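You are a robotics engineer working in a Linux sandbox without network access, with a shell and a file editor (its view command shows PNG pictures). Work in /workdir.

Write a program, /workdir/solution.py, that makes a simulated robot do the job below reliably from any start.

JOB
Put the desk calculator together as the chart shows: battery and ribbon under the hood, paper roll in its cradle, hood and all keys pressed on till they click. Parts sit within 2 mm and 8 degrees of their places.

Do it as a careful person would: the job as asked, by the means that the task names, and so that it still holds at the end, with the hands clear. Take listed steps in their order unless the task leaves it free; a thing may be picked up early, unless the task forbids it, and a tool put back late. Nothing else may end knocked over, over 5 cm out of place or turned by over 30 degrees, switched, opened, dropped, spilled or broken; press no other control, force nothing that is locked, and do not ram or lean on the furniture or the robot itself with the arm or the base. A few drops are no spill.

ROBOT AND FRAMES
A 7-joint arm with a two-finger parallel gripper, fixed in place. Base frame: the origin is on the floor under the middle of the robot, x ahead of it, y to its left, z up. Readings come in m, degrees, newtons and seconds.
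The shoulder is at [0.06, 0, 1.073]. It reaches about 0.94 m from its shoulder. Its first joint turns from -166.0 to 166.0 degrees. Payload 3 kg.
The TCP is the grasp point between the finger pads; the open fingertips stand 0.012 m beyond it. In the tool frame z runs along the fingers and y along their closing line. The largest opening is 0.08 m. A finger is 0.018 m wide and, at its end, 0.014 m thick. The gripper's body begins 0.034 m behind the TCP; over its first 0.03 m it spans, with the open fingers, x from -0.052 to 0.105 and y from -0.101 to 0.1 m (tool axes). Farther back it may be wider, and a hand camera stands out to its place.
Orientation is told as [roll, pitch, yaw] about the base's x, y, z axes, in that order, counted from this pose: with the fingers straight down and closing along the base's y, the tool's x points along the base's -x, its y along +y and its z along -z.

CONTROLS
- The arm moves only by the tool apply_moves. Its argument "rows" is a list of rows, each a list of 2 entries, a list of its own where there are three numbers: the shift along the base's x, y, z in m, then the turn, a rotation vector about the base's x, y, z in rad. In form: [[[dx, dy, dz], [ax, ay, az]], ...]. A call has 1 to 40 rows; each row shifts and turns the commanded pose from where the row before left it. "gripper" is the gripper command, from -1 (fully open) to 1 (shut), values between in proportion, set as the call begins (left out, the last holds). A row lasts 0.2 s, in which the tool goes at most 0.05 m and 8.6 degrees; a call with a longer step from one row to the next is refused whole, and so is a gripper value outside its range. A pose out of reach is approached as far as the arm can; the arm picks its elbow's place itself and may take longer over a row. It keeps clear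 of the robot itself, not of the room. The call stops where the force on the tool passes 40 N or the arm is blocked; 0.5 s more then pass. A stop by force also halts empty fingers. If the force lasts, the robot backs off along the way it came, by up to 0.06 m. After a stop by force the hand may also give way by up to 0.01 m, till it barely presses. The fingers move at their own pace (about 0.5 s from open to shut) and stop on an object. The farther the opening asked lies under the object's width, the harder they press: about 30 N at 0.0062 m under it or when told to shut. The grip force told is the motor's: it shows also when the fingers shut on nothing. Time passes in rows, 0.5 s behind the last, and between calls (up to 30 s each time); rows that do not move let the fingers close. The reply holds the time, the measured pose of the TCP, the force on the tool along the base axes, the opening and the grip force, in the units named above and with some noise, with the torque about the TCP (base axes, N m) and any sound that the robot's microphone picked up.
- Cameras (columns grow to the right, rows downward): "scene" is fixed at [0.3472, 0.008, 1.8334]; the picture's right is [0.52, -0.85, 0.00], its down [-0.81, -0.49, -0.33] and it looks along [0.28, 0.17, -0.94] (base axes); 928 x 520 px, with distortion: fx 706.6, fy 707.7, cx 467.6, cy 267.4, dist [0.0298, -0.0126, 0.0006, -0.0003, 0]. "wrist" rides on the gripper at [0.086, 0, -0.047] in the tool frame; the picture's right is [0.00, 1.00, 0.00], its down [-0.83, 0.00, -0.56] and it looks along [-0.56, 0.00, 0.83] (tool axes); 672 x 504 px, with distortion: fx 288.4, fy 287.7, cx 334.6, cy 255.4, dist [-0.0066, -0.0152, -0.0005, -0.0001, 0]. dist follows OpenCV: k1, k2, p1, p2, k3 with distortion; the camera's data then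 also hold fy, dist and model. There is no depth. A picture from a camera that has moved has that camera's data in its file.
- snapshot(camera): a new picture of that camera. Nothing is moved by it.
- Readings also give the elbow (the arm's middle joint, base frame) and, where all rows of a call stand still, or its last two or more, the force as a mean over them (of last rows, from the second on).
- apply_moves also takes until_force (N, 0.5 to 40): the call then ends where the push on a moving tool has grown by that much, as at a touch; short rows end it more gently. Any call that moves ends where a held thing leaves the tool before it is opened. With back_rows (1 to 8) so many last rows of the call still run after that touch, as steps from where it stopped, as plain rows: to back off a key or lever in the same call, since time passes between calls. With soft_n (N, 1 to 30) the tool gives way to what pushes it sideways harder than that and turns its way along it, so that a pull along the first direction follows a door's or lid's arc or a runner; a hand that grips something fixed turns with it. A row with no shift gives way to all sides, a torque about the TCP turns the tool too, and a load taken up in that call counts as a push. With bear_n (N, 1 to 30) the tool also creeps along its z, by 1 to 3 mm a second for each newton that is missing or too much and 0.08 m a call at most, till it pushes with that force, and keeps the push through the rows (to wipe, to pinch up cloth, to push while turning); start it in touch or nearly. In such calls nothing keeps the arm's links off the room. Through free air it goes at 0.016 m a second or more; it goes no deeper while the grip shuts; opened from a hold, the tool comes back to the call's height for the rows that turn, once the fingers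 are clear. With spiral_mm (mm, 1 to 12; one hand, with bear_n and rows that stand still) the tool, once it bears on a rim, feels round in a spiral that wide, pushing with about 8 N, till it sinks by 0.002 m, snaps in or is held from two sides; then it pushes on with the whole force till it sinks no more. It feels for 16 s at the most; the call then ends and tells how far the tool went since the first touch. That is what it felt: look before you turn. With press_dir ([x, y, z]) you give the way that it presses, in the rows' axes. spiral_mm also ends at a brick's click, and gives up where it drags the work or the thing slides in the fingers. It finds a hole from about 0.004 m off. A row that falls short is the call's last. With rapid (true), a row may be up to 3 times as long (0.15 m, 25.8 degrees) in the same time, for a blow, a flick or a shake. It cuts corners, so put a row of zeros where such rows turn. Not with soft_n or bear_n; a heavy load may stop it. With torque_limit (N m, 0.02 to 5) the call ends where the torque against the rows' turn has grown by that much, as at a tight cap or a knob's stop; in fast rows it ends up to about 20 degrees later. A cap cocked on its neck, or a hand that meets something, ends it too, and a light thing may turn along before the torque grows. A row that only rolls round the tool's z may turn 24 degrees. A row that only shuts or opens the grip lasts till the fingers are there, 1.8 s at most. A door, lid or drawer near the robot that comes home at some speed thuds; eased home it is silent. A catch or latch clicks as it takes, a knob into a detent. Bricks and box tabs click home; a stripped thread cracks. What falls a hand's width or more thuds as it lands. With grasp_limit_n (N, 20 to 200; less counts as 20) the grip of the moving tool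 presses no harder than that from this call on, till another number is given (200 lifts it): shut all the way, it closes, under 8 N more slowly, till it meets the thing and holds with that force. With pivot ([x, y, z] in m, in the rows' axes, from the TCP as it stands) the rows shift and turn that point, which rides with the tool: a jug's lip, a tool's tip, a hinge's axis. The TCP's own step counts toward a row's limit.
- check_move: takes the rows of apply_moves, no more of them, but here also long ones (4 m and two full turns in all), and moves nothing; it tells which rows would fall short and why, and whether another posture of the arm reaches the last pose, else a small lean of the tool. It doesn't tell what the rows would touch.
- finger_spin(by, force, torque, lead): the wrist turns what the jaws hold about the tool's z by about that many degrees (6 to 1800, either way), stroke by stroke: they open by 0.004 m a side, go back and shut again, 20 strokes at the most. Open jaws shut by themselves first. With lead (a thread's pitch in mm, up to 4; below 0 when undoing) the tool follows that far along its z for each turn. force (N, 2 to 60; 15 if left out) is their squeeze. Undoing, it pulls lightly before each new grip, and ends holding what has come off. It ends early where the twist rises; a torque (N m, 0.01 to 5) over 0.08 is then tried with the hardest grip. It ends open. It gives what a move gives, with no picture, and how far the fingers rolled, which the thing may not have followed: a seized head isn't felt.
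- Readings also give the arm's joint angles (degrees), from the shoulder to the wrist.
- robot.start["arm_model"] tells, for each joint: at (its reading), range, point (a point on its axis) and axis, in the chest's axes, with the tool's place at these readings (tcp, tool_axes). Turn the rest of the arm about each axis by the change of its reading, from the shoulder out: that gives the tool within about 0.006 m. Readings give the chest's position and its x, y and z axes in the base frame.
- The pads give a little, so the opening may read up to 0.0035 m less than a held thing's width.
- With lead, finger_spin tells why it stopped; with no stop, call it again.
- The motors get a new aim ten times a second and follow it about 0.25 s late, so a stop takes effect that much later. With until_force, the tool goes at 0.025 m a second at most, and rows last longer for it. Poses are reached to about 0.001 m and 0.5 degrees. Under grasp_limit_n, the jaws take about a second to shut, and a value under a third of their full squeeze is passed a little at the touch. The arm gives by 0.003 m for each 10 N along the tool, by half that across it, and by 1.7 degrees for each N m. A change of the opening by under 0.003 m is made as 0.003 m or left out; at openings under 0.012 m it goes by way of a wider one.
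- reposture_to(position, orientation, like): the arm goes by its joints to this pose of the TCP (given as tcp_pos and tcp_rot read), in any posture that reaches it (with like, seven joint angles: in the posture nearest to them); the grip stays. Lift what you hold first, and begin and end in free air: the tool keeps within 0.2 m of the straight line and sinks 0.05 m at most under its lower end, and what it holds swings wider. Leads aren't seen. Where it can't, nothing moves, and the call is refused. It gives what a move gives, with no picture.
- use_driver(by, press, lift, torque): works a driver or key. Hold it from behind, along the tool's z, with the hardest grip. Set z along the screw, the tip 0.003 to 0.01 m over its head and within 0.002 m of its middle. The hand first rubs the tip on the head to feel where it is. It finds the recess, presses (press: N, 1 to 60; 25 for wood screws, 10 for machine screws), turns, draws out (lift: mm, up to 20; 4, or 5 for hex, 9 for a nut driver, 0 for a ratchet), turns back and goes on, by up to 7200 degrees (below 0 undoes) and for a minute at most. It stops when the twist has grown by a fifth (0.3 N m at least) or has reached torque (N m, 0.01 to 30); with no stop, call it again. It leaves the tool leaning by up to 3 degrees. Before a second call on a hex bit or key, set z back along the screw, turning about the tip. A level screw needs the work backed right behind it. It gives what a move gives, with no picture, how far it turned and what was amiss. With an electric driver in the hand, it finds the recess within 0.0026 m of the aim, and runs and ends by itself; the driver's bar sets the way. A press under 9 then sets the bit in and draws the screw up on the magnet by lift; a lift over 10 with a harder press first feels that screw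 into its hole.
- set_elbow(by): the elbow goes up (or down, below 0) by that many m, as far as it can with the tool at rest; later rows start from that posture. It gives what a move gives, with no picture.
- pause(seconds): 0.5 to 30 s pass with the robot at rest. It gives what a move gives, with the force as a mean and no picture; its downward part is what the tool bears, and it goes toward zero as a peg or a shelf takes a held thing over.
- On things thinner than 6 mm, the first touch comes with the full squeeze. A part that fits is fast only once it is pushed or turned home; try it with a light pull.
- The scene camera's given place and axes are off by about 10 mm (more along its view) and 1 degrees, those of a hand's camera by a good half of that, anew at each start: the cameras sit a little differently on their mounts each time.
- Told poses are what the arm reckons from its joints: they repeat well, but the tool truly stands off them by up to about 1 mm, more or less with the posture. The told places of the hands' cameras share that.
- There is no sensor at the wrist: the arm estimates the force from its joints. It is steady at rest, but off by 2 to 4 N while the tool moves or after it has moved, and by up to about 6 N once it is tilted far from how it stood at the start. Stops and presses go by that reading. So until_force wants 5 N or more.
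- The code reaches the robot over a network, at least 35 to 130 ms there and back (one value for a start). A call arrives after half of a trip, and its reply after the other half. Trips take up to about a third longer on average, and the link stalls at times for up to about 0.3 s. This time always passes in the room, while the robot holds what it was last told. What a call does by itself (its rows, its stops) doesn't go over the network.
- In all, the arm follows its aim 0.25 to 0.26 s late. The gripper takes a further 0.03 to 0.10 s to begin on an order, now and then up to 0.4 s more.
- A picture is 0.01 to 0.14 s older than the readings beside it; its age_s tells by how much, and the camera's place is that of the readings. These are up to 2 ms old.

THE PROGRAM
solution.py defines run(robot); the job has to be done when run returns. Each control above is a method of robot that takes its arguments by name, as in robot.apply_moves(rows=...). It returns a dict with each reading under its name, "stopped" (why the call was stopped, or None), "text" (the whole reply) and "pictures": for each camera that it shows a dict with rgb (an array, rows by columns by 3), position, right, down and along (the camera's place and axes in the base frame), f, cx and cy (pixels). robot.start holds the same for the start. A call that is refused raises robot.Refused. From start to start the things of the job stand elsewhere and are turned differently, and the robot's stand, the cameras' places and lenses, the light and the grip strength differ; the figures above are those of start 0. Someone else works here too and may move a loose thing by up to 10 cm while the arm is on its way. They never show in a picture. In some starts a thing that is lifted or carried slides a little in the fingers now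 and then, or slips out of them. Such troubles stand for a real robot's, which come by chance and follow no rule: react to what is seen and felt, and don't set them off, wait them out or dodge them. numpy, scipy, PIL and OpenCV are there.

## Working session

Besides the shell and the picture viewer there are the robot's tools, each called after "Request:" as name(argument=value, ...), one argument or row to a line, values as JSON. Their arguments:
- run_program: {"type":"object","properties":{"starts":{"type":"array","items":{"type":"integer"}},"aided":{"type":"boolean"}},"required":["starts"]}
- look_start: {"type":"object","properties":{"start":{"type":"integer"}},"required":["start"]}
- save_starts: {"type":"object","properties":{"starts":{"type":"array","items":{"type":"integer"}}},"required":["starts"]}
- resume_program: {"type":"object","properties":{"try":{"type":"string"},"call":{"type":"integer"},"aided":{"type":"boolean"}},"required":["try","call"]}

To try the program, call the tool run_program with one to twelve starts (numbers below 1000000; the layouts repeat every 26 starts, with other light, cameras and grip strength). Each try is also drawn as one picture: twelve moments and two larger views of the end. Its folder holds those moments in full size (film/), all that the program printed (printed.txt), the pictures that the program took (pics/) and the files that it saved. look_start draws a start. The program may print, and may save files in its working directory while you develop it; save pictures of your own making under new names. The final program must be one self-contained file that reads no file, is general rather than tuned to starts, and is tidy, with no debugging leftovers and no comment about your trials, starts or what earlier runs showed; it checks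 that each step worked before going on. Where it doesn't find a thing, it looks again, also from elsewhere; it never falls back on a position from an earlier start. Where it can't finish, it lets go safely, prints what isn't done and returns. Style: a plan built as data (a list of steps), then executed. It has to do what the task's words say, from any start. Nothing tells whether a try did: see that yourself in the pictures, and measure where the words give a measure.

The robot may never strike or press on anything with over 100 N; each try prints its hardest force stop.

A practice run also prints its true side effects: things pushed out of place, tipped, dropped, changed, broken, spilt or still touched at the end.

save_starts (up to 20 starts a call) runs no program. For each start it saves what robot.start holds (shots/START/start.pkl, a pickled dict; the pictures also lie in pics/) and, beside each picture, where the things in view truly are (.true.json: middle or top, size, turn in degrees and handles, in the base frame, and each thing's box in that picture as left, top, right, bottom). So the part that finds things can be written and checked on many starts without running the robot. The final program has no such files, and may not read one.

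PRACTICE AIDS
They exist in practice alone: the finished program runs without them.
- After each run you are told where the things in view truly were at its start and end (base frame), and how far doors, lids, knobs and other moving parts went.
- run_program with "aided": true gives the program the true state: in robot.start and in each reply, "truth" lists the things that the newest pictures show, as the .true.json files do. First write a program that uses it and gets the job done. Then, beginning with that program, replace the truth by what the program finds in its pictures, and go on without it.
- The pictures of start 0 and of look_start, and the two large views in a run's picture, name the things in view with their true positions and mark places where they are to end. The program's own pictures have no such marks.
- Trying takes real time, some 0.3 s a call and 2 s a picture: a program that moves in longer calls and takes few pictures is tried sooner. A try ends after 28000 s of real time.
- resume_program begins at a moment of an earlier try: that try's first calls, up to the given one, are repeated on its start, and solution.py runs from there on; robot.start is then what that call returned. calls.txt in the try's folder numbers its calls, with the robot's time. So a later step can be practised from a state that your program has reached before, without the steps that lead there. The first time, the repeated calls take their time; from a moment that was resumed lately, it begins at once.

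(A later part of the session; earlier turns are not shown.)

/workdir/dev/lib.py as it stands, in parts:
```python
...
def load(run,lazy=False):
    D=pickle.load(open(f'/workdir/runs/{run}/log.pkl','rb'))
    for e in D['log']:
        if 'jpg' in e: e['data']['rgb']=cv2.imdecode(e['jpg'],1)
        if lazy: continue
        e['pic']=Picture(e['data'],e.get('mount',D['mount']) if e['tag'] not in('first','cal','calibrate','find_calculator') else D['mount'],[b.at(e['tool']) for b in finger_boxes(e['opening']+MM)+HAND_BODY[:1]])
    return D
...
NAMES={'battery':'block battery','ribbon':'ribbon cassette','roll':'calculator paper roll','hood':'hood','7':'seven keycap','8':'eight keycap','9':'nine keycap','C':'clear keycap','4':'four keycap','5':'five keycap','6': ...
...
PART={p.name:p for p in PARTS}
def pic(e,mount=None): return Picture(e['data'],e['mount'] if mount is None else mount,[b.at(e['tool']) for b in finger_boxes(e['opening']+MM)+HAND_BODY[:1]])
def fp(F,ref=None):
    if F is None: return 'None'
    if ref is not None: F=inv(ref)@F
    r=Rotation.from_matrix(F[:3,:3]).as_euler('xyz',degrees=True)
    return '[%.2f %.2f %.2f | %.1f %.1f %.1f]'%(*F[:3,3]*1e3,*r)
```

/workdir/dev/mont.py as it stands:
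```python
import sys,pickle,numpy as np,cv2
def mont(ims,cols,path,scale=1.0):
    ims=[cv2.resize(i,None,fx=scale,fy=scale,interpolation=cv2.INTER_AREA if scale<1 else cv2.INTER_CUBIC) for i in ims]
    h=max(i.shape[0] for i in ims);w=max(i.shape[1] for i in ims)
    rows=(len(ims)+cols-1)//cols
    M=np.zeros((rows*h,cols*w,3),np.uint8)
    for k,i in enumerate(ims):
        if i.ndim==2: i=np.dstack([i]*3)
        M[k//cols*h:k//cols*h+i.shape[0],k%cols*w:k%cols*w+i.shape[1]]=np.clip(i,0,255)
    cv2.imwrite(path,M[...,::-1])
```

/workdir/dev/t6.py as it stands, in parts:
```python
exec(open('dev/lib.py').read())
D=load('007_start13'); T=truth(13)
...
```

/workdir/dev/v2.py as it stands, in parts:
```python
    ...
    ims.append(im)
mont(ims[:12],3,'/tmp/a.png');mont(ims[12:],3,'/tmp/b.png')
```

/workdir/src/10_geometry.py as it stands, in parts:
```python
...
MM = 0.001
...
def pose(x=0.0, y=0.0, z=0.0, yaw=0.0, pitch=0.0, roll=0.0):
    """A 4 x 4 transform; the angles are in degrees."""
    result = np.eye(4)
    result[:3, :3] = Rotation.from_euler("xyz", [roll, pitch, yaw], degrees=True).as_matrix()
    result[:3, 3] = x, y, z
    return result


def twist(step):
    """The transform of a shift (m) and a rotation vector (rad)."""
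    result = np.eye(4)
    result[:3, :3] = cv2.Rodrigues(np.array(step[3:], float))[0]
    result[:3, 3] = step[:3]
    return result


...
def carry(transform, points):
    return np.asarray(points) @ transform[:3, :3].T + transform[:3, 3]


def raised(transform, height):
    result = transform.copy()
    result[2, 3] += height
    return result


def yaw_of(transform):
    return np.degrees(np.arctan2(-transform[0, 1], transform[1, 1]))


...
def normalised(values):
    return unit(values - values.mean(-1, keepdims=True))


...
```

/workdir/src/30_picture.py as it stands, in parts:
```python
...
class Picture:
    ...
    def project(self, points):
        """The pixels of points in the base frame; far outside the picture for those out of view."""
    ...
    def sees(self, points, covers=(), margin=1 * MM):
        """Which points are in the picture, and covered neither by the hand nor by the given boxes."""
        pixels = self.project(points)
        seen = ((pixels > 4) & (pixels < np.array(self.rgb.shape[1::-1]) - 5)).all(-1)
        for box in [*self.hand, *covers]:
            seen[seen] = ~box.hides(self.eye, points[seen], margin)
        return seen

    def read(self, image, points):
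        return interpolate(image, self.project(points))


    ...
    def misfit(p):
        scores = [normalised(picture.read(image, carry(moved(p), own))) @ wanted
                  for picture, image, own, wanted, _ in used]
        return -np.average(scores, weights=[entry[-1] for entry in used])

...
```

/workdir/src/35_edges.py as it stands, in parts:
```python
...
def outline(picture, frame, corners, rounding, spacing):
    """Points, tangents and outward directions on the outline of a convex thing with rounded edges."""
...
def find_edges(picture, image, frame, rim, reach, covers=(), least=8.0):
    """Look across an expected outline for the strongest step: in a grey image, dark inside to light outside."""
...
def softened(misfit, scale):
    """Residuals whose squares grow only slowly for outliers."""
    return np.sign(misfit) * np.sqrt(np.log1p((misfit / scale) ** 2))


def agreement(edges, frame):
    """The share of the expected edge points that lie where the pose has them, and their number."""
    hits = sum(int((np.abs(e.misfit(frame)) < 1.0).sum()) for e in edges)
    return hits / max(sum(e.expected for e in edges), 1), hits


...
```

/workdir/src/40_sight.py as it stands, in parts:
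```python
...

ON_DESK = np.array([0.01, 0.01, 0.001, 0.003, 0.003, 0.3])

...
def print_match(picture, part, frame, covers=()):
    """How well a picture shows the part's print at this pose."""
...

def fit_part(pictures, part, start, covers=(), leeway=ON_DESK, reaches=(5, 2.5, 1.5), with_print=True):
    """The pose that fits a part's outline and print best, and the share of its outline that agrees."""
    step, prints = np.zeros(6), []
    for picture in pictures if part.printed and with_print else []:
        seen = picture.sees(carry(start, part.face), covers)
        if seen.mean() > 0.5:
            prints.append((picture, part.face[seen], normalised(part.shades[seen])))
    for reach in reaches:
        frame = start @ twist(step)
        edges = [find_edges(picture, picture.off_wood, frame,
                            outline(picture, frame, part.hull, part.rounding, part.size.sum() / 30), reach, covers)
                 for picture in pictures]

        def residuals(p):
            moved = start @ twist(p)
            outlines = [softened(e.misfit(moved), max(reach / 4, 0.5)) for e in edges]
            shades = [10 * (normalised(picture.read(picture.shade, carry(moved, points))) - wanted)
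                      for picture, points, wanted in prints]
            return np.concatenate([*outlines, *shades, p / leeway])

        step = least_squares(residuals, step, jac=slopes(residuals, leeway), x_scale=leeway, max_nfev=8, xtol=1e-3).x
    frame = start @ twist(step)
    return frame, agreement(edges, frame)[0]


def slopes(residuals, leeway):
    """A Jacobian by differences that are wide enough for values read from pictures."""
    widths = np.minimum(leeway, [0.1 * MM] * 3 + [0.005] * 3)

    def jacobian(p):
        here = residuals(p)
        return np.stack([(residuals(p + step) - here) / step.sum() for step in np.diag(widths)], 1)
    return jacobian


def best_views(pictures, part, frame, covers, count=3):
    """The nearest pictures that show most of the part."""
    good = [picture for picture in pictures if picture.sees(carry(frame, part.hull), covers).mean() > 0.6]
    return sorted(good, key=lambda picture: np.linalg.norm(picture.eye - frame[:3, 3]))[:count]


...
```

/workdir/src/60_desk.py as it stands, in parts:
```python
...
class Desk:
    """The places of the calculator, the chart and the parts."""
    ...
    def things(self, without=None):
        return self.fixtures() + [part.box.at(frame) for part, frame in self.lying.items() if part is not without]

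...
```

Request:
run_program(
  starts=[9],
  aided=true,
)

```text
start 9: the program ran to its end; ended at 70 s after 64 calls; force stops 0; side effects: none; picture: runs/009_start9/film.png
truly, at the start (base frame, m): desk calculator middle [0.474, 0.318, 0.813], turned -45.0 degrees; block battery middle [0.596, 0.031, 0.789], turned 141.0 degrees; ribbon cassette middle [0.661, 0.161, 0.789], turned -111.0 degrees; calculator paper roll middle [0.296, 0.421, 0.802], turned 26.0 degrees; seven keycap middle [0.437, 0.501, 0.787], turned -107.0 degrees; eight keycap middle [0.608, 0.212, 0.787], turned 84.0 degrees; nine keycap middle [0.378, 0.416, 0.787], turned -1.0 degrees; clear keycap middle [0.401, 0.527, 0.787], turned 109.0 degrees; four keycap middle [0.538, 0.181, 0.787], turned 90.0 degrees; five keycap middle [0.222, 0.468, 0.787], turned 152.0 degrees; six keycap middle [0.639, -0.007, 0.787], turned 89.0 degrees; subtotal keycap middle [0.597, 0.112, 0.787], turned -75.0 degrees; one keycap middle [0.244, 0.549, 0.787], turned -165.0 degrees; two keycap middle [0.638, 0.081, 0.787], turned -155.0 degrees; three keycap middle [0.305, 0.345, 0.787], turned 84.0 degrees; add keycap middle [0.351, 0.5, 0.787], turned 155.0 degrees
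truly, at the end (base frame, m): desk calculator middle [0.474, 0.318, 0.813], turned -45.0 degrees; block battery middle [0.596, 0.031, 0.789], turned 141.0 degrees; ribbon cassette middle [0.661, 0.161, 0.789], turned -111.0 degrees; calculator paper roll middle [0.296, 0.421, 0.802], turned 26.0 degrees; seven keycap middle [0.437, 0.501, 0.787], turned -107.0 degrees; eight keycap middle [0.608, 0.212, 0.787], turned 84.0 degrees; nine keycap middle [0.378, 0.416, 0.787], turned -1.0 degrees; clear keycap middle [0.401, 0.527, 0.787], turned 109.0 degrees; four keycap middle [0.538, 0.181, 0.787], turned 90.0 degrees; five keycap middle [0.222, 0.468, 0.787], turned 152.0 degrees; six keycap middle [0.639, -0.007, 0.787], turned 89.0 degrees; subtotal keycap middle [0.597, 0.112, 0.787], turned -75.0 degrees; one keycap middle [0.244, 0.549, 0.787], turned -165.0 degrees; two keycap middle [0.638, 0.081, 0.787], turned -155.0 degrees; three keycap middle [0.305, 0.345, 0.787], turned 84.0 degrees; add keycap middle [0.351, 0.5, 0.787], turned 155.0 degrees
```

```bash
cd /workdir; cat runs/009_start9/dev.txt; head -5 runs/009_start9/calls.txt
```

```text
to [-0.4  0.   0. ] [0.1 0.2 0.1]
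rest [-0.3 -0.1  0.2] [ 0.1  0.2 -0. ]
rest [-0.3 -0.1  0.2] [ 0.1  0.2 -0. ]
rest [-0.3 -0.1  0.2] [ 0.1  0.2 -0. ]
down3 [-0.4 -0.4 -0.3] [ 0.1  0.1 -0. ]
down3 [-0.3 -0.1  0.2] [ 0.1  0.1 -0. ]
down3 [-0.2 -0.3 -0.4] [ 0.1  0.2 -0. ]
down3 [-0.2  0.   0. ] [ 0.1  0.1 -0. ]
down3 [-0.2  0.1 -0.3] [ 0.1  0.2 -0. ]
down3 [-0.2 -0.1 -0.1] [ 0.1  0.2 -0. ]
down3 [-0.1 -0.2  0.2] [ 0.1  0.2 -0. ]
down3 [ 0.  -0.1  0.2] [ 0.1  0.2 -0. ]
down1.5x3 [ 0.1 -0.1  0.2] [ 0.1  0.2 -0. ]
down1.5x3 [-0.1 -0.1 -0.4] [ 0.1  0.2 -0. ]
down1.5x3 [0.3 0.  0.3] [ 0.1  0.2 -0. ]
down1.5x3 [0.4 0.1 0.4] [ 0.1  0.2 -0. ]
down1.5x3 [0.1 0.  0.1] [ 0.1  0.2 -0. ]
down1.5x3 [ 0.4  0.3 -0.3] [ 0.1  0.2 -0. ]
rand [ 0.3 -0.2  0.1] [ 0.2 -0.1 -0.1]
rand [-0.   0.  -0.1] [-0.1 -0.1 -0. ]
rand [-0.4  0.6  0.1] [ 0.  -0.1 -0.1]
rand [0.1 0.3 0.3] [ 0.2 -0.  -0.1]
rand [-0.6  0.2  0.1] [-0.   0.1 -0.1]
rand [ 0.  -0.   0.3] [-0.2  0.   0. ]
rand [-0.4 -0.7 -0.2] [ 0.1 -0.2 -0. ]
rand [-0.2  0.1 -0.1] [-0.   0.3 -0.3]
x.3 [-0.4  0.1 -0. ] [-0.   0.3 -0.3]
x.3 [ 0.2 -0.3 -0.2] [-0.   0.3 -0.3]
x.3 [-0.1 -0.3 -0.2] [-0.   0.3 -0.3]
x.3 [-0.4 -0.3 -0.2] [-0.   0.3 -0.3]
x.3 [-0.2 -0.2 -0. ] [-0.   0.3 -0.3]
x.3 [-0.6 -0.   0.1] [-0.   0.3 -0.3]
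x.3 [ 0.1 -0.4 -0. ] [-0.   0.3 -0.3]
x.3 [-0.2 -0.4  0.1] [-0.   0.3 -0.3]
x.3 [-0.5 -0.4  0.1] [-0.   0.3 -0.3]
x.3 [-0.8 -0.4  0.1] [-0.   0.3 -0.3]
yaw.15 [-0.8 -0.4  0.1] [-0.   0.3 -0.4]
yaw.15 [ 0.3 -0.6 -0.1] [-0.   0.3 -0.1]
yaw.15 [ 0.3 -0.6 -0. ] [-0.   0.3 -0.2]
yaw.15 [ 0.3 -0.6 -0. ] [-0.   0.3 -0.4]
yaw.15 [ 0.3 -0.6 -0. ] [-0.   0.3 -0. ]
yaw.15 [ 0.3 -0.6 -0. ] [-0.   0.3 -0.2]
yaw.15 [ 0.2 -0.6 -0. ] [-0.   0.3 -0.3]
yaw.15 [ 0.3 -0.6 -0. ] [-0.   0.3  0.2]
x.3down2 [ 0.3  0.3 -0.1] [-0.   0.3  0.1]
x.3down2 [-0.3  0.4 -0. ] [-0.   0.3  0.1]
x.3down2 [-0.5  0.2  0.1] [-0.   0.3  0.1]
x.3down2 [ 0.2 -0.  -0. ] [-0.   0.3  0.1]
x.3down2 [-0.3  0.1  0.1] [-0.   0.3  0.1]
x.3down2 [-0.5 -0.  -0. ] [-0.   0.3  0.1]
x.3down2 [ 0.3 -0.2 -0. ] [-0.   0.3  0.1]
x.3down2 [-0.2 -0.1  0.1] [-0.   0.3  0.1]
up10 [-0.3 -0.2  0.2] [-0.   0.3  0.1]
up10 [-0.5 -0.4 -0. ] [-0.   0.3  0.1]
up10 [-0.5 -0.5  0.4] [-0.   0.3  0.1]
rest [-0.5 -0.5  0.2] [-0.   0.3  0.1]
rest [-0.5 -0.5  0.2] [-0.   0.3  0.1]
rest [-0.5 -0.4  0.2] [-0.   0.3  0.1]
slow [-0.6 -0.5  0.2] [-0.   0.3  0.1]
slow [-0.7 -0.3 -0.4] [-0.   0.3  0.1]
slow [-0.5 -0.3  0.1] [-0.   0.3  0.1]
slow [-0.6 -0.1  0.2] [-0.   0.3  0.1]
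slow [-0.7 -0.2 -0. ] [-0.   0.3  0.1]
slow [-0.7 -0.2 -0.2] [-0.   0.3  0.1]
1 2.4 s apply_moves
2 3.1 s apply_moves
3 3.9 s apply_moves
4 4.6 s apply_moves
5 5.5 s apply_moves
```

```bash
cd /workdir; grep -m2 'now lies' runs/008_start9/dev.txt | cut -c100-; awk '/insert:ST/{p=1} p' runs/008_start9/dev.txt | grep -A1 'TROUBLE\|until_force.: 9\|fit_part\|plan_grip\|insert' | grep -v 'look\|^--\|n2  \|op[0-9]' | sed 's/the force on the tool changed.*//; s/{.until_force.: /{/' | cut -c1-140 | head -70; echo; awk '/install:0 /{c++} c==2' runs/008_start9/dev.txt | cut -c1-190 | head -40
```

```text
 stopped in row 5: the force on the tool changed by as much as was asked; the commanded pose now lies on the row's line, as far along as the tool got
]  stopped in row 5: the force on the tool changed by as much as was asked; the commanded pose now lies on the row's line, as far along as the tool got
  insert:ST real 660
   #351 t560 n17   [2.60 -24.46 85.82 | -0.2 0.2 0.0] w18.5 g36 F [-0.2  2.1  1. ]  
     -> fit_part ('[-1.20 -0.31 1.17 | 0.6 0.6 0.2]', 1.0, 0.92)
   #356 t565 n8  {9} [3.76 -24.66 66.99 | 0.4 -0.1 0.1] w18.5 g36 F [-0.9  1.8  0. ]  stopped in row 8: 
     TROUBLE insert:ST the ST does not go in
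     TROUBLE install:ST the ST does not go in
 withdraw real 677
     -> plan_grip ('[0.00 0.00 21.10 | 0.0 0.0 0.0]', True, 31)
  insert:ST real 700
   #369 t587 n17   [2.63 -25.08 85.99 | 0.1 0.1 0.1] w18.5 g36 F [ 0.2  2.6 -1.1]  
     -> fit_part ('[-0.21 -0.43 0.27 | 0.9 0.4 0.2]', 0.94, 0.92)
   #374 t592 n8  {9} [4.62 -24.97 63.47 | 0.1 0.0 0.1] w18.5 g36 F [ 0.9  1.  -0.7]  
     -> fit_part ('[-0.42 0.17 0.12 | 1.4 0.5 -0.1]', 1.0, 0.9)
 install:1 real 733
     -> plan_grip ('[0.00 0.00 21.10 | 0.0 0.0 -90.0]', True, 31)
  insert:1 real 745
   #393 t623 n22   [-80.16 -52.28 86.63 | 0.4 -0.0 -90.5] w17.8 g36 F [-1.1  2.8 -0.9]  
     -> fit_part ('[-0.68 0.96 0.10 | 0.3 -0.3 0.2]', 0.86, 0.48)
   #398 t628 n8  {9} [-80.99 -53.10 68.95 | 0.1 -0.2 -89.8] w17.8 g36 F [-0.1  2.5 -1.3]  stopped in row 7: 
     TROUBLE insert:1 the 1 does not go in
     TROUBLE install:1 the 1 does not go in
 withdraw real 759
     -> plan_grip ('[0.00 0.00 21.10 | 0.0 0.0 -90.0]', True, 31)
  insert:1 real 778
   #411 t652 n22   [-81.26 -53.24 86.35 | 0.2 -0.0 -90.3] w17.8 g36 F [-1.8  2.1 -1.4]  
     -> fit_part ('[-0.50 2.30 1.79 | 1.3 -0.2 0.1]', 1.0, 0.48)
   #416 t657 n8  {9} [-80.82 -53.00 68.28 | 0.1 0.0 -89.9] w17.8 g36 F [-1.9  3.7  0.9]  stopped in row 8: 
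     TROUBLE insert:1 the 1 does not go in
     TROUBLE install:1 the 1 does not go in
 withdraw real 791
     -> plan_grip ('[0.00 0.00 21.10 | 0.0 0.0 90.0]', True, 31)
  insert:2 real 814
   #429 t686 n22   [-53.65 -53.43 86.17 | 0.0 -0.0 89.8] w17.8 g36 F [-0.7  2.2 -0.8]  
     -> fit_part ('[-0.25 -0.49 0.50 | -2.3 0.1 -0.2]', 0.6, 0.72)
   #434 t691 n8  {9} [-52.35 -52.87 69.87 | 0.3 0.0 89.7] w17.8 g35 F [-1.5  2.6 -1.3]  stopped in row 4: 
     TROUBLE insert:2 the 2 does not go in
     TROUBLE install:2 the 2 does not go in
 withdraw real 826
     -> plan_grip ('[0.00 0.00 21.10 | 0.0 0.0 90.0]', True, 31)
  insert:2 real 845
   #447 t715 n22   [-51.99 -54.07 86.17 | 0.0 -0.1 90.2] w17.8 g36 F [-0.2  1.6  0.1]  
     -> fit_part ('[-0.21 -0.91 1.32 | -2.4 0.1 -0.3]', 0.9, 0.7)
   #452 t719 n8  {9} [-53.35 -53.69 68.77 | -0.2 0.2 89.8] w17.8 g36 F [-0.1  0.9  0.6]  stopped in row 6: 
     TROUBLE insert:2 the 2 does not go in
     TROUBLE install:2 the 2 does not go in
 withdraw real 857
     -> plan_grip ('[0.00 0.00 21.10 | 0.0 0.0 -90.0]', True, 31)
  insert:3 real 879
   #465 t750 n37   [-25.90 -52.43 86.85 | 0.1 -0.0 -90.4] w17.8 g36 F [-1.9  2.   0.6]  
     -> fit_part ('[-0.81 -0.18 0.41 | -0.0 -0.5 0.2]', 0.86, 0.44)
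   #470 t755 n8  {9} [-24.41 -52.17 64.24 | -0.2 -0.1 -90.0] w17.8 g36 F [1.7 3.1 2.1]  
     -> fit_part ('[0.09 1.24 2.11 | 0.2 -0.2 0.5]', 0.86, 0.92)
 install:ADD real 913
     -> plan_grip ('[0.00 0.00 21.10 | 0.0 0.0 90.0]', True, 31)
  insert:ADD real 925
   #489 t784 n33   [2.90 -67.57 86.53 | -0.1 -0.2 90.3] w17.8 g36 F [-2.6  3.   0.1]  
     -> fit_part ('[-0.26 -0.52 0.44 | -1.8 -0.3 0.1]', 1.0, 0.74)
   #494 t789 n5  {9} [3.33 -66.90 69.31 | -0.1 -0.2 90.3] w17.8 g36 F [-3.6  1.7  0.8]  
     -> fit_part ('[0.13 -1.45 2.63 | -1.2 -0.2 0.7]', 1.0, 0.96)
 install:0 real 955
     -> plan_grip ('[0.00 0.00 21.10 | 0.0 0.0 180.0]', True, 31)
  insert:0 real 965
   #511 t815 n24   [-67.16 -80.80 86.06 | 0.0 -0.1 -179.7] w17.8 g36 F [-0.9  2.9 -1. ]  
     -> fit_part ('[-0.75 -0.06 -0.29 | 0.3 0.4 0.4]', 1.0, 0.83)
   #516 t820 n7  {9} [-65.95 -80.94 69.58 | -0.1 -0.1 -179.8] w17.8 g36 F [1.5 1.3 2.3]  stopped in row 5: 
     TROUBLE insert:0 the 0 does not go in
     TROUBLE install:0 the 0 does not go in
 withdraw real 979
     -> plan_grip ('[0.00 0.00 21.10 | 0.0 0.0 180.0]', True, 31)
  insert:0 real 1000

     TROUBLE install:0 the 0 does not go in
 withdraw real 979
  set_down real 979
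   #517 t825 n24   [326.05 100.22 34.62 | 0.2 0.2 92.1] w17.8 g36 F [-1.   3.6  0.6]  
   #518 t827 n8  {'until_force': 6} [326.89 101.64 22.92 | -0.3 0.0 91.6] w17.8 g36 F [-1.4  2.   0.4]  stopped in row 8: the force on the tool changed by as much as was asked; the commanded
   #519 t828 n1 op28  [326.89 101.64 22.92 | -0.3 0.0 91.6] w27.8 g0 F [-1.4  2.   0.4]  
   #520 t830 n3   [326.34 101.64 62.92 | -0.3 0.0 91.6] w27.8 g0 F [-1.4  2.8 -1.2]  
   #521 t831 n5 op80  [327.09 101.81 199.72 | -0.3 0.0 91.5] w79.5 g0 F [-1.5  2.1  0.5]  
```

```bash
cd /workdir; awk '/insert:0 real 1000/{p=1} p' runs/008_start9/dev.txt | cut -c1-190 | head -30; cat > dev/v3.py <<'E'
exec(open('dev/lib.py').read())
D=load(sys.argv[1]); idx=eval(sys.argv[2])
ims=[]
for i in idx:
    im=D['log'][i]['data']['rgb'].copy(); cv2.putText(im,'%d %s'%(i,D['log'][i]['tag'][-26:]),(5,20),0,0.7,(0,255,0),2); ims.append(im)
mont(ims,int(sys.argv[3]) if len(sys.argv)>3 else 3,'/tmp/a.png',float(sys.argv[4]) if len(sys.argv)>4 else 0.75)
E
python3 - <<'E'
exec(open('/workdir/dev/lib.py').read())
D=load('008_start9',True)
print([(i,e['tag'].split('/')[-1]) for i,e in enumerate(D['log']) if 'insert' in e['tag'] or i>len(D['log'])-8])
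E
```

```text
  insert:0 real 1000
   #529 t841 n24   [316.73 95.72 98.43 | 0.0 -0.1 94.1] w0.0 g28 F [-1.2  1.9  0.4]  stopped in row 4: the held thing left the tool; the commanded pose is now the measured one
     TROUBLE insert:0 a move was stopped: stopped in row 4: the held thing left the tool; the commanded pose is now the measured one
     TROUBLE install:0 a move was stopped: stopped in row 4: the held thing left the tool; the commanded pose is now the measured one
 withdraw real 1001
  set_down real 1001
   #530 t843 n7   [327.11 100.72 35.52 | 0.1 0.0 91.8] w0.0 g28 F [-1.4  2.2  0.8]  
   #531 t845 n8  {'until_force': 6} [327.32 100.51 26.32 | -0.3 -0.2 91.8] w0.0 g28 F [-1.1  1.7  2.1]  stopped in row 8: the force on the tool changed by as much as was asked; the commanded
   #532 t846 n1 op10  [327.25 100.43 26.32 | -0.3 -0.2 91.8] w10.0 g0 F [-1.   1.7  2.2]  
   #533 t847 n3   [327.33 100.80 66.52 | -0.4 -0.3 91.8] w10.0 g0 F [-0.9  2.9  0.2]  
   #534 t849 n5 op80  [327.30 100.47 199.92 | -0.3 -0.1 91.8] w79.9 g0 F [-1.4  1.3  1.2]  
 install:00 real 1008
  pick:00 real 1008
   approach:00 real 1008
     -> plan_grip ('[0.00 0.00 21.10 | 0.0 0.0 0.0]', True, 31)
   #535 t855 n23 op31  [-268.11 -0.74 120.33 | -0.1 -0.0 -135.5] w30.3 g0 F [-2.1  0.6 -0.5]  
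   #536 look 104
     -> notice 00:0.94 1:0.78
   #537 t856 n4   [-268.70 -1.32 49.43 | -0.0 -0.0 -134.6] w30.3 g0 F [-1.6  3.4 -1. ]  
   #538 look 105
     -> examine ('00', np.float64(0.91), '[-1.14 -0.11 2.42 | 0.1 0.1 -0.3]')
   #539 t859 n9  {'until_force': 7.0} [-267.22 -0.41 22.63 | -0.0 -0.0 -135.1] w30.3 g0 F [-1.3  1.8  0.9]  
   #540 t860 n2   [-267.15 -0.48 22.63 | -0.0 -0.0 -135.1] w30.3 g0 F [-1.5  1.8  0.7]  
   #541 t861 n1 op0  [-267.22 -0.41 22.63 | -0.0 -0.0 -135.1] w17.8 g36 F [-1.5  1.8  0.7]  
     -> pick [-0.30 0.00 21.43 | 0.0 0.0 0.0] from [284.50 506.95 781.07 | 0.1 0.1 180.0]
  insert:00 real 1020
   #542 t869 n36   [-25.92 -81.53 86.07 | -0.1 0.1 -0.0] w17.8 g36 F [-1.5  2.6 -0.7]  
   #543 look 106
     -> fit_calculator ('[0.02 -0.20 0.30 | -0.0 -0.0 -0.0]', 0.99, 70)
     -> fit_part ('[-2.26 0.04 0.78 | 0.2 0.7 -0.0]', 0.45, 0.93)
[(23, 'insert:battery'), (27, 'insert:ribbon'), (31, 'insert:hood'), (35, 'insert:roll'), (39, 'insert:7'), (42, 'insert:7'), (45, 'insert:8'), (49, 'insert:9'), (53, 'insert:C'), (56, 'insert:C'), (59, 'insert:4'), (62, 'insert:4'), (66, 'insert:5'), (70, 'insert:6'), (74, 'insert:ST'), (77, 'insert:ST'), (81, 'insert:1'), (84, 'insert:1'), (87, 'insert:2'), (90, 'insert:2'), (93, 'insert:3'), (97, 'insert:ADD'), (101, 'insert:0'), (102, 'approach:0'), (103, 'approach:0'), (104, 'approach:00'), (105, 'approach:00'), (106, 'insert:00'), (107, 'install:00')]
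```

```bash
cd /workdir; awk '/insert:0 real 1000/{print a; exit} {a=b"\n"c"\n"d"\n"e"\n"f"\n"g"\n"h; b=c;c=d;d=e;e=f;f=g;g=h;h=$0}' runs/008_start9/dev.txt | cut -c1-150; tail -22 runs/008_start9/dev.txt | cut -c1-130; python3 dev/v3.py 008_start9 "[23,31,35,39,49,81,101,103,107]"
```

```text
     -> notice 0:0.97
   #524 t835 n4   [327.04 101.64 52.02 | 0.0 -0.3 92.0] w30.7 g0 F [-1.   0.9  0.2]  
   #525 look 103
     -> examine ('0', np.float64(0.95), '[0.29 0.11 0.44 | 0.1 0.0 -0.1]')
   #526 t838 n9  {'until_force': 7.0} [326.61 101.07 23.22 | 0.2 0.2 91.6] w30.7 g0 F [-1.9  1.7  0.7]  
   #527 t838 n2   [326.54 101.14 23.32 | 0.2 0.2 91.6] w30.7 g0 F [-2.2  1.8  0.4]  
   #528 t840 n1 op0  [326.40 101.42 23.72 | -0.3 -0.1 91.6] w17.8 g36 F [-2.1  1.2  1. ]  
  insert:00 real 1020
   #542 t869 n36   [-25.92 -81.53 86.07 | -0.1 0.1 -0.0] w17.8 g36 F [-1.5  2.6 -0.7]  
   #543 look 106
     -> fit_calculator ('[0.02 -0.20 0.30 | -0.0 -0.0 -0.0]', 0.99, 70)
     -> fit_part ('[-2.26 0.04 0.78 | 0.2 0.7 -0.0]', 0.45, 0.93)
   #544 t870 n2   [-24.66 -80.44 79.57 | 0.1 -0.4 -0.0] w17.8 g36 F [-1.   1.6 -1. ]  
   #545 t871 n2   [-26.01 -80.79 75.57 | -0.1 0.0 -0.0] w17.8 g36 F [-1.4  1.5 -0.8]  
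   #546 t872 n2   [-25.02 -81.21 73.57 | -0.1 0.0 -0.0] w17.8 g36 F [-1.   1.8 -0.2]  
   #547 t874 n5  {'until_force': 9} [-24.88 -80.65 68.97 | -0.1 0.0 -0.0] w17.8 g36 F [-0.1  1.7  1.5]  
   #548 t874 n1 op25  [-25.16 -81.07 67.67 | 0.3 0.2 -0.0] w24.8 g0 F [-0.6  1.9  0.2]  
  press:00 real 1036
   #549 t875 n2   [-25.23 -81.00 77.97 | 0.4 0.2 -0.0] w24.8 g0 F [-0.2  2.1 -0.1]  
   #550 t876 n2   [-25.02 -81.21 80.17 | -0.1 0.0 -0.0] w24.8 g0 F [ 0.4  1.2 -0.1]  
   #551 t877 n1 op0  [-25.02 -81.21 80.17 | -0.1 0.0 -0.0] w0.0 g28 F [ 0.5  1.2 -0.2]  
   #552 t880 n9  {'until_force': 6} [-25.38 -81.14 68.37 | -0.1 0.0 -0.1] w0.0 g28 F [-0.8  1.3  0.9]  stopped in row 9: the force
   #553 t881 n4   [-25.31 -81.07 68.17 | -0.1 0.0 -0.1] w0.0 g28 F [-2.1  0.2  7.1]  
   #554 t882 n4   [-25.45 -81.07 67.17 | -0.1 0.0 -0.1] w0.0 g28 F [-3.6 -0.3 11.5] snap 
   #555 t884 n4   [-25.13 -81.07 124.17 | -0.1 0.0 -0.1] w0.0 g28 F [-2.1  2.4  0.3]  
   #556 look 107
     -> fit_part ('[-0.44 -0.16 1.18 | 0.3 0.4 -0.9]', 0.88, 0.92)
 withdraw real 1048
   #557 t885 n3 op80  [-25.23 -80.77 200.17 | -0.0 0.0 -0.0] w79.9 g0 F [ 0.2  1.5 -0.1]  
```

View /tmp/a.png

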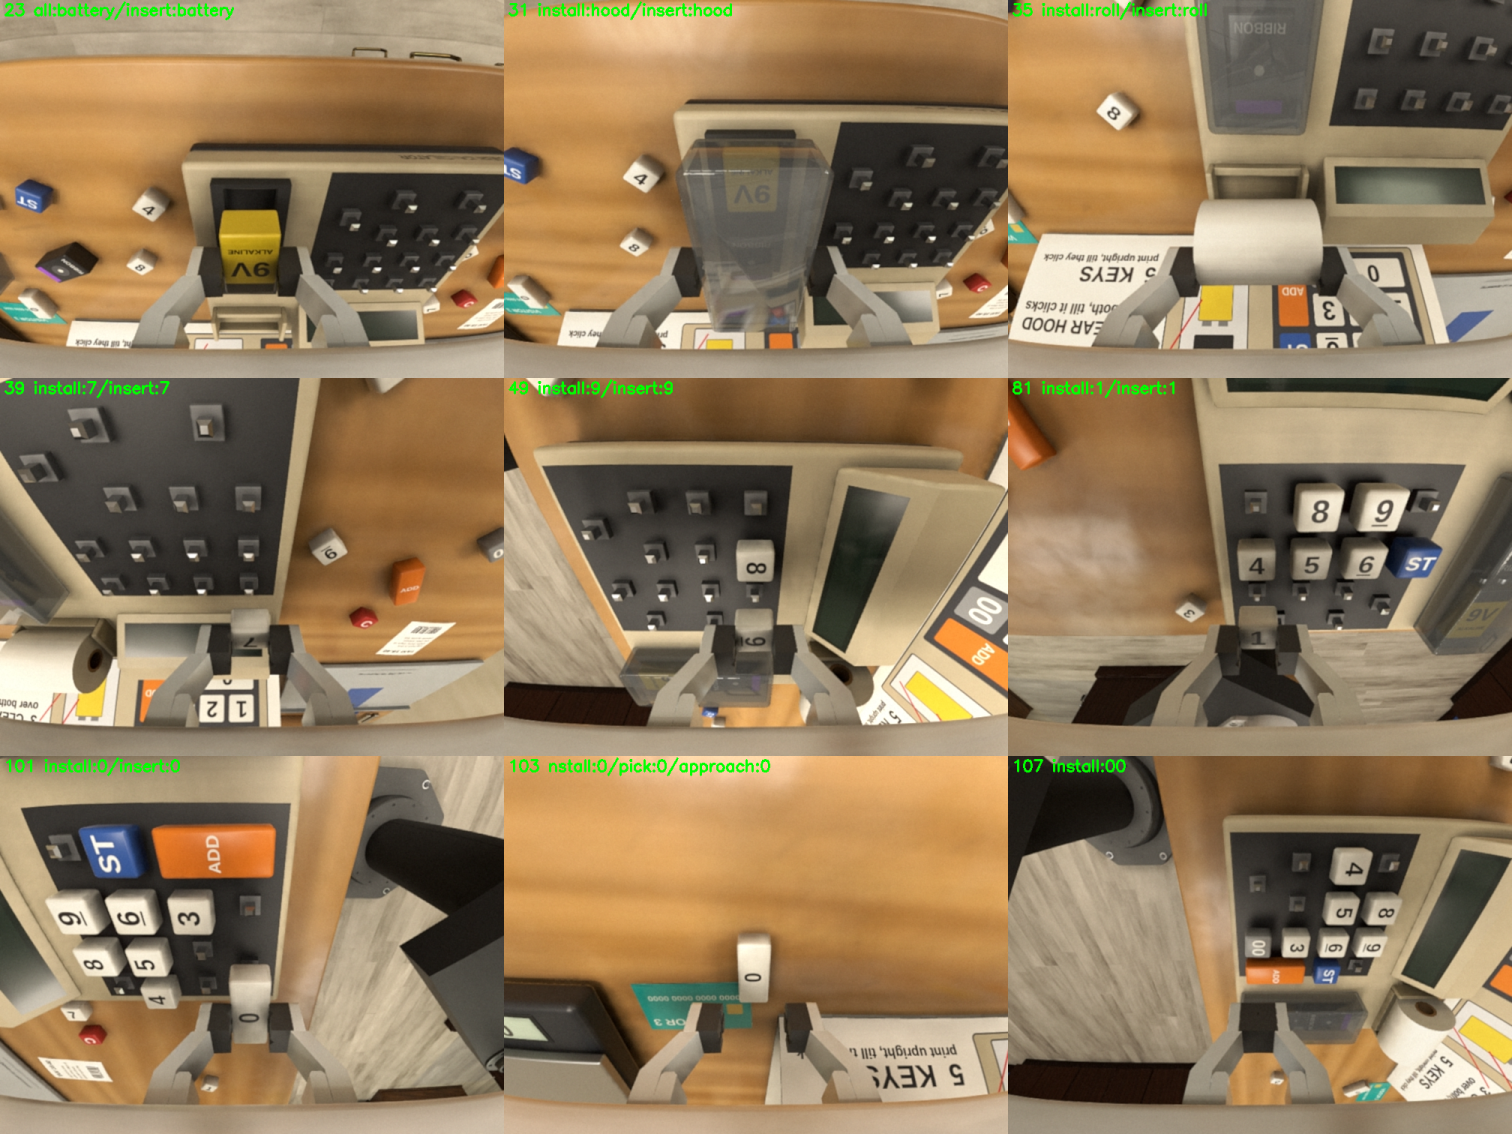

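```bash
cd /workdir; python3 - <<'E'
p='src/40_sight.py'; s=open(p).read()
old=s[s.index('def fit_part('):s.index('def best_views(')]
new='''def fit_part(pictures, part, start, covers=(), leeway=ON_DESK, reaches=(5, 2.5, 1.5), with_print=True):
    """The pose that fits a part's outline and print best, and the share of its outline that agrees."""
    prints = []
    for picture in pictures if part.printed and with_print else []:
        seen = picture.sees(carry(start, part.face), covers)
        if seen.mean() > 0.5:
            prints.append((picture, part.face[seen], normalised(part.shades[seen])))
    step, leeway = np.zeros(7), np.r_[leeway, 0.4]  # the last unknown: by how many pixels blur swells the outline
    widths = np.minimum(leeway, [0.1 * MM] * 3 + [0.005] * 3 + [0.1])
    for reach in reaches:
        frame = start @ twist(step[:6])
        edges = [find_edges(picture, picture.off_wood, frame,
                            outline(picture, frame, part.hull, part.rounding, part.size.sum() / 30), reach, covers)
                 for picture in pictures]

        def residuals(p):
            moved = start @ twist(p[:6])
            outlines = [softened(e.misfit(moved) + p[6], max(reach / 4, 0.5)) for e in edges]
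            shades = [PW * (normalised(picture.read(picture.shade, carry(moved, points))) - wanted)
                      for picture, points, wanted in prints]
            return np.concatenate([*outlines, *shades, p / leeway])

        def slopes(p):
            here = residuals(p)
            return np.stack([(residuals(p + change) - here) / change.sum() for change in np.diag(widths)], 1)

        step = least_squares(residuals, step, slopes, x_scale=leeway, max_nfev=8, xtol=1e-3).x
    frame = start @ twist(step[:6])
    SW[0]=step[6]
    return frame, agreement(edges, frame)[0]


'''
s=s.replace(old,new).replace("ON_DESK = ","PW=10;SW=[0]\nON_DESK = "); open(p,'w').write(s)
E
cat > dev/t7.py <<'E'
exec(open('dev/lib.py').read())
D=load(sys.argv[1],True); L=D['log']
for i in range(1,len(L)):
    a,b=L[i-1],L[i]
    if 'approach' in a['tag'] and a['tag']==b['tag'] and a['tool'][2,3]-b['tool'][2,3]>0.05:
        n=b['tag'].split(':')[-1]; part=PART[n]; F=b['lying'][n].copy(); F=pose(*F[:2,3],0.78,yaw_of(F))
        ps=[pic(a),pic(b)]
        d=Desk(); d.calculator=b['calc']; d.chart=D['chart']; d.lying={PART[k]:v for k,v in b['lying'].items()}
        cov=d.things(part)
        A,sa=fit_part(ps,part,F,cov,with_print=False); w=SW[0]
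        B,sb=fit_part(ps,part,A,cov)
        o=''
        if part.printed:
            pts=part.face
            for P in ps:
                r=minimize(lambda x:-print_match(P,part,A@pose(x[0]*MM,x[1]*MM,0,x[2])),[0,0,0],method='Nelder-Mead',options=dict(initial_simplex=np.r_[np.zeros((1,3)),np.diag([.5,.5,2])]))
                o+=' p%s %.2f'%(np.round(r.x,1),-r.fun)
        print('%-7s'%n,'z %.2f sw %.2f sh %.2f'%((A[2,3]-.78)*1e3,w,sa),'joint',fp(B,A),o)
E
python3 dev/t7.py 008_start9
```

```text
battery z -0.04 sw 0.00 sh 0.92 joint [0.02 0.03 -0.02 | -0.1 -0.0 -0.0]  p[-0.1  0.2 -0.1] 0.96 p[ 0.1  0.2 -0.1] 0.86
battery z 0.37 sw -0.08 sh 0.95 joint [0.00 -0.04 0.06 | -0.0 0.0 -0.0]  p[ 0.2 -0.1 -0.8] 0.94 p[-0.1  0.  -0.3] 0.93
ribbon  z 0.69 sw 0.19 sh 0.99 joint [0.02 -0.10 0.14 | 0.1 -0.0 0.0]  p[ 0.1 -0.3 -0.2] 0.93 p[-0.1 -0.1 -0.2] 0.93
hood    z -0.11 sw 0.24 sh 0.90 joint [0.02 0.02 -0.04 | 0.1 -0.1 -0.0] 
roll    z -0.07 sw 0.34 sh 0.99 joint [-0.00 0.03 -0.01 | 0.1 0.0 0.0] 
7       z -0.17 sw 0.21 sh 0.99 joint [-0.01 -0.06 0.03 | -0.0 -0.0 0.2]  p[-0.1 -0.2  1.1] 0.96 p[-0.  -0.   0.7] 0.88
7       z 0.71 sw -0.00 sh 0.96 joint [-0.01 -0.09 0.04 | -0.0 -0.0 0.2]  p[-0.2 -0.2  0.9] 0.96 p[ 0.1 -0.   0.4] 0.92
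8       z 0.49 sw 0.01 sh 0.76 joint [0.01 -0.17 0.17 | -0.0 -0.0 -0.0]  p[-0.  -0.1  0.2] 0.95 p[ 0.   0.2 -1. ] 0.89
9       z 0.08 sw 0.10 sh 1.00 joint [-0.02 -0.03 0.02 | 0.1 -0.0 0.0]  p[-0.  -0.2  2. ] 0.91 p[-0.  -0.1 -0.4] 0.95
C       z -0.46 sw -0.02 sh 1.00 joint [0.12 -0.06 -0.02 | 0.0 0.1 -0.3]  p[ 0.3 -0.3  1.2] 0.97 p[ 0.5 -0.3 -1.3] 0.99
C       z 0.62 sw -0.12 sh 1.00 joint [0.24 -0.04 0.25 | 0.1 0.0 0.1]  p[ 0.4 -0.3 -3.1] 0.93 p[ 0.  -0.2 -5. ] 0.95
4       z 0.64 sw -0.00 sh 0.95 joint [0.18 -0.01 -0.25 | 0.1 0.1 0.0]  p[-0.1 -0.3  0.9] 0.92 p[-0.2  0.   0.6] 0.88
4       z 0.68 sw -0.01 sh 0.98 joint [0.14 -0.00 -0.26 | 0.1 0.1 -0.0]  p[-0.1  0.1  0.3] 0.94 p[-0.3 -0.2 -0.2] 0.89
5       z 0.50 sw -0.05 sh 0.94 joint [-0.22 -0.10 0.15 | 0.1 -0.1 -0.4]  p[-0.4 -0.3 -0.3] 0.97 p[-0.2 -0.4  0.2] 0.94
6       z 0.22 sw 0.11 sh 0.95 joint [-0.22 -0.06 0.51 | 0.1 0.0 -0.2]  p[ 0.1 -0.1 -0.1] 0.93 p[ 0.4 -0.3  1.3] 0.93
ST      z -0.96 sw 0.02 sh 1.00 joint [-0.19 -0.05 0.24 | 0.1 -0.0 0.1]  p[-0.2 -0.1  0.4] 0.95 p[ 0.2 -0.2  1.2] 0.97
ST      z -0.46 sw -0.07 sh 1.00 joint [-0.09 -0.04 0.08 | 0.1 -0.0 0.1]  p[-0.2 -0.2  0.7] 0.95 p[ 0.  -0.1  0.7] 0.96
1       z -0.15 sw 0.21 sh 0.99 joint [0.03 -0.08 0.05 | 0.1 -0.0 0.1]  p[ 0.  -0.3  0.1] 0.97 p[ 0.2 -0.3 -0.2] 0.97
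1       z -0.31 sw 0.21 sh 1.00 joint [0.05 -0.09 0.00 | 0.1 0.0 0.2]  p[ 0.2 -0.4 -0.1] 0.97 p[ 0.1 -0.3 -0.5] 0.96
2       z 1.13 sw -0.07 sh 0.88 joint [0.02 -0.07 0.16 | -0.0 -0.0 -0.0]  p[0.  0.1 0. ] 0.97 p[0.2 0.2 0.6] 0.91
2       z 0.32 sw -0.00 sh 0.95 joint [0.02 -0.02 0.20 | -0.1 -0.0 -0.0]  p[ 0.1  0.2 -0.6] 0.97 p[ 0.   0.4 -1.1] 0.92
3       z -0.12 sw 0.14 sh 1.00 joint [-0.05 0.22 0.28 | 0.0 -0.0 -0.0]  p[-0.3  0.1  0.5] 0.96 p[-0.1 -0.1  0.7] 0.96
ADD     z -0.58 sw 0.31 sh 0.91 joint [-0.02 -0.05 0.72 | -0.1 -0.0 0.0]  p[-0.3  0.4 -0.7] 0.87 p[-0.1  0.8 -0.2] 0.91
0       z 1.10 sw 0.29 sh 1.00 joint [0.68 -0.04 0.70 | 0.1 0.0 0.0]  p[ 0.4 -0.4  1.7] 0.98 p[ 0.1 -0.5  1. ] 0.93
0       z 1.04 sw 0.28 sh 1.00 joint [0.93 -0.02 0.84 | 0.1 0.0 0.1]  p[ 0.6 -0.5  0.4] 0.99 p[ 0.2 -0.4  0.8] 0.93
00      z 1.02 sw -0.22 sh 0.89 joint [-0.15 -0.04 0.41 | 0.0 0.1 -0.5]  p[ 0.2  0.  -1.1] 0.96 p[ 0.4 -0.1 -1.7] 0.94
```

```bash
cd /workdir; python3 - <<'E'
exec(open('/workdir/dev/lib.py').read())
D=load('008_start9',True); L=D['log']
names={}
for i,e in enumerate(L):
    for t in e['truth'] or []:
        names.setdefault(t['name'],[]).append((i,t))
for n,v in names.items():
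    if n not in NAMES.values() or 'zero' in n: print(n,len(v),v[0],v[-1])
print({k:fp(v) for k,v in L[19]['lying'].items() if k in('0','00','hood')})
E
grep -A12 'pick:roll' runs/008_start9/dev.txt | cut -c1-140
```

```text
desk calculator 108 (0, {'name': 'desk calculator', 'centre': [0.474, 0.318, 0.813], 'size': [0.21, 0.205, 0.066], 'yaw': -45.0, 'tilt': 0, 'foot_top_z': [0.78, 0.846]}) (107, {'name': 'desk calculator', 'centre': [0.474, 0.318, 0.813], 'size': [0.21, 0.205, 0.066], 'yaw': -45.0, 'tilt': 0, 'foot_top_z': [0.78, 0.846]})
{'0': '[778.74 163.85 781.14 | 0.2 0.3 -133.1]', 'hood': '[762.33 64.59 780.45 | 0.1 0.1 28.1]', '00': '[284.04 506.72 780.24 | -0.0 0.1 179.4]'}
  pick:roll real 207
   approach:roll real 207
     -> plan_grip ('[0.00 0.00 41.00 | 0.0 0.0 90.0]', True, 69)
   #119 t179 n14 op69  [-200.04 -52.79 141.04 | 0.3 -0.2 160.4] w68.8 g0 F [-1.8  2.2 -0. ]  
   #120 look 33
     -> notice C:0.98 7:0.98 roll:1.00 ADD:0.84 00:0.82 3:0.88 9:0.96 1:0.90 5:0.95
   #121 t182 n4   [-198.62 -52.84 82.84 | -0.1 0.2 160.4] w68.8 g0 F [-0.7  1.9  0. ]  
   #122 look 34
     -> examine ('roll', 1.0, '[0.01 0.00 -0.42 | 0.0 0.0 -0.0]')
   #123 t185 n13  {'until_force': 7.0} [-198.85 -52.12 41.44 | -0.1 0.2 160.4] w68.8 g0 F [-1.4  2.  -0.1]  
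   #124 t186 n2   [-198.71 -52.12 41.44 | -0.1 0.2 160.4] w68.8 g0 F [-1.5  2.  -0.1]  
   #125 t188 n1 op0  [-198.78 -52.75 41.24 | 0.2 -0.1 160.3] w56.2 g36 F [-1.8  2.   0.8]  
     -> pick [0.00 0.18 41.17 | 0.0 0.0 90.0] from [296.22 420.92 780.63 | 0.0 0.0 25.5]
```

```bash
cd /workdir; cat > dev/t8.py <<'E'
exec(open('dev/lib.py').read())
D=load(sys.argv[1],True); L=D['log']; ims=[]
for i,e in enumerate(L):
    if e['held'] and len(e['held'])<4:
        part=PART[e['held']]; P=pic(e); F=e['tool']@inv(e['hold'])
        axes=np.abs(e['hold'][:3,:3]); lee=np.r_[axes@[3*MM,0.3*MM,3*MM],axes@[0.01,0.2,0.01]]
        G,s=fit_part([P],part,F,leeway=lee,reaches=(8,4,2))
        c=P.project(carry(F,[0,0,0.008])); Z=3
        A=np.array([[Z,0,130-Z*c[0]],[0,Z,140-Z*c[1]]]); im=cv2.warpAffine(P.rgb*1.3,A,(260,280),flags=cv2.INTER_CUBIC)
        for X,col in ((F,(0,255,0)),(G,(255,0,0))):
            pts=carry(X,outline(P,X,part.hull,part.rounding,1.7*MM)[0]); pts=np.r_[pts[P.sees(pts)],carry(X,part.face[np.abs(part.shades)>0.62])] if X is F else pts
            for u,v in P.project(pts)@A[:,:2].T+A[:,2]: cv2.circle(im,(int(round(u)),int(round(v))),1,col,-1)
        d=inv(e['tool'])@raised(G,0.014)[:,3]-inv(e['tool'])@raised(F,0.014)[:,3]
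        cv2.putText(im,'%s %.1f %.1f %.1f s%.2f'%(part.name,*d[:3]*1e3,s),(3,14),0,0.5,(0,255,255),1)
        ims.append(im)
mont(ims[:24],6,'/tmp/a.png')
E
python3 dev/t8.py 008_start9
```

```text
(no output)
```

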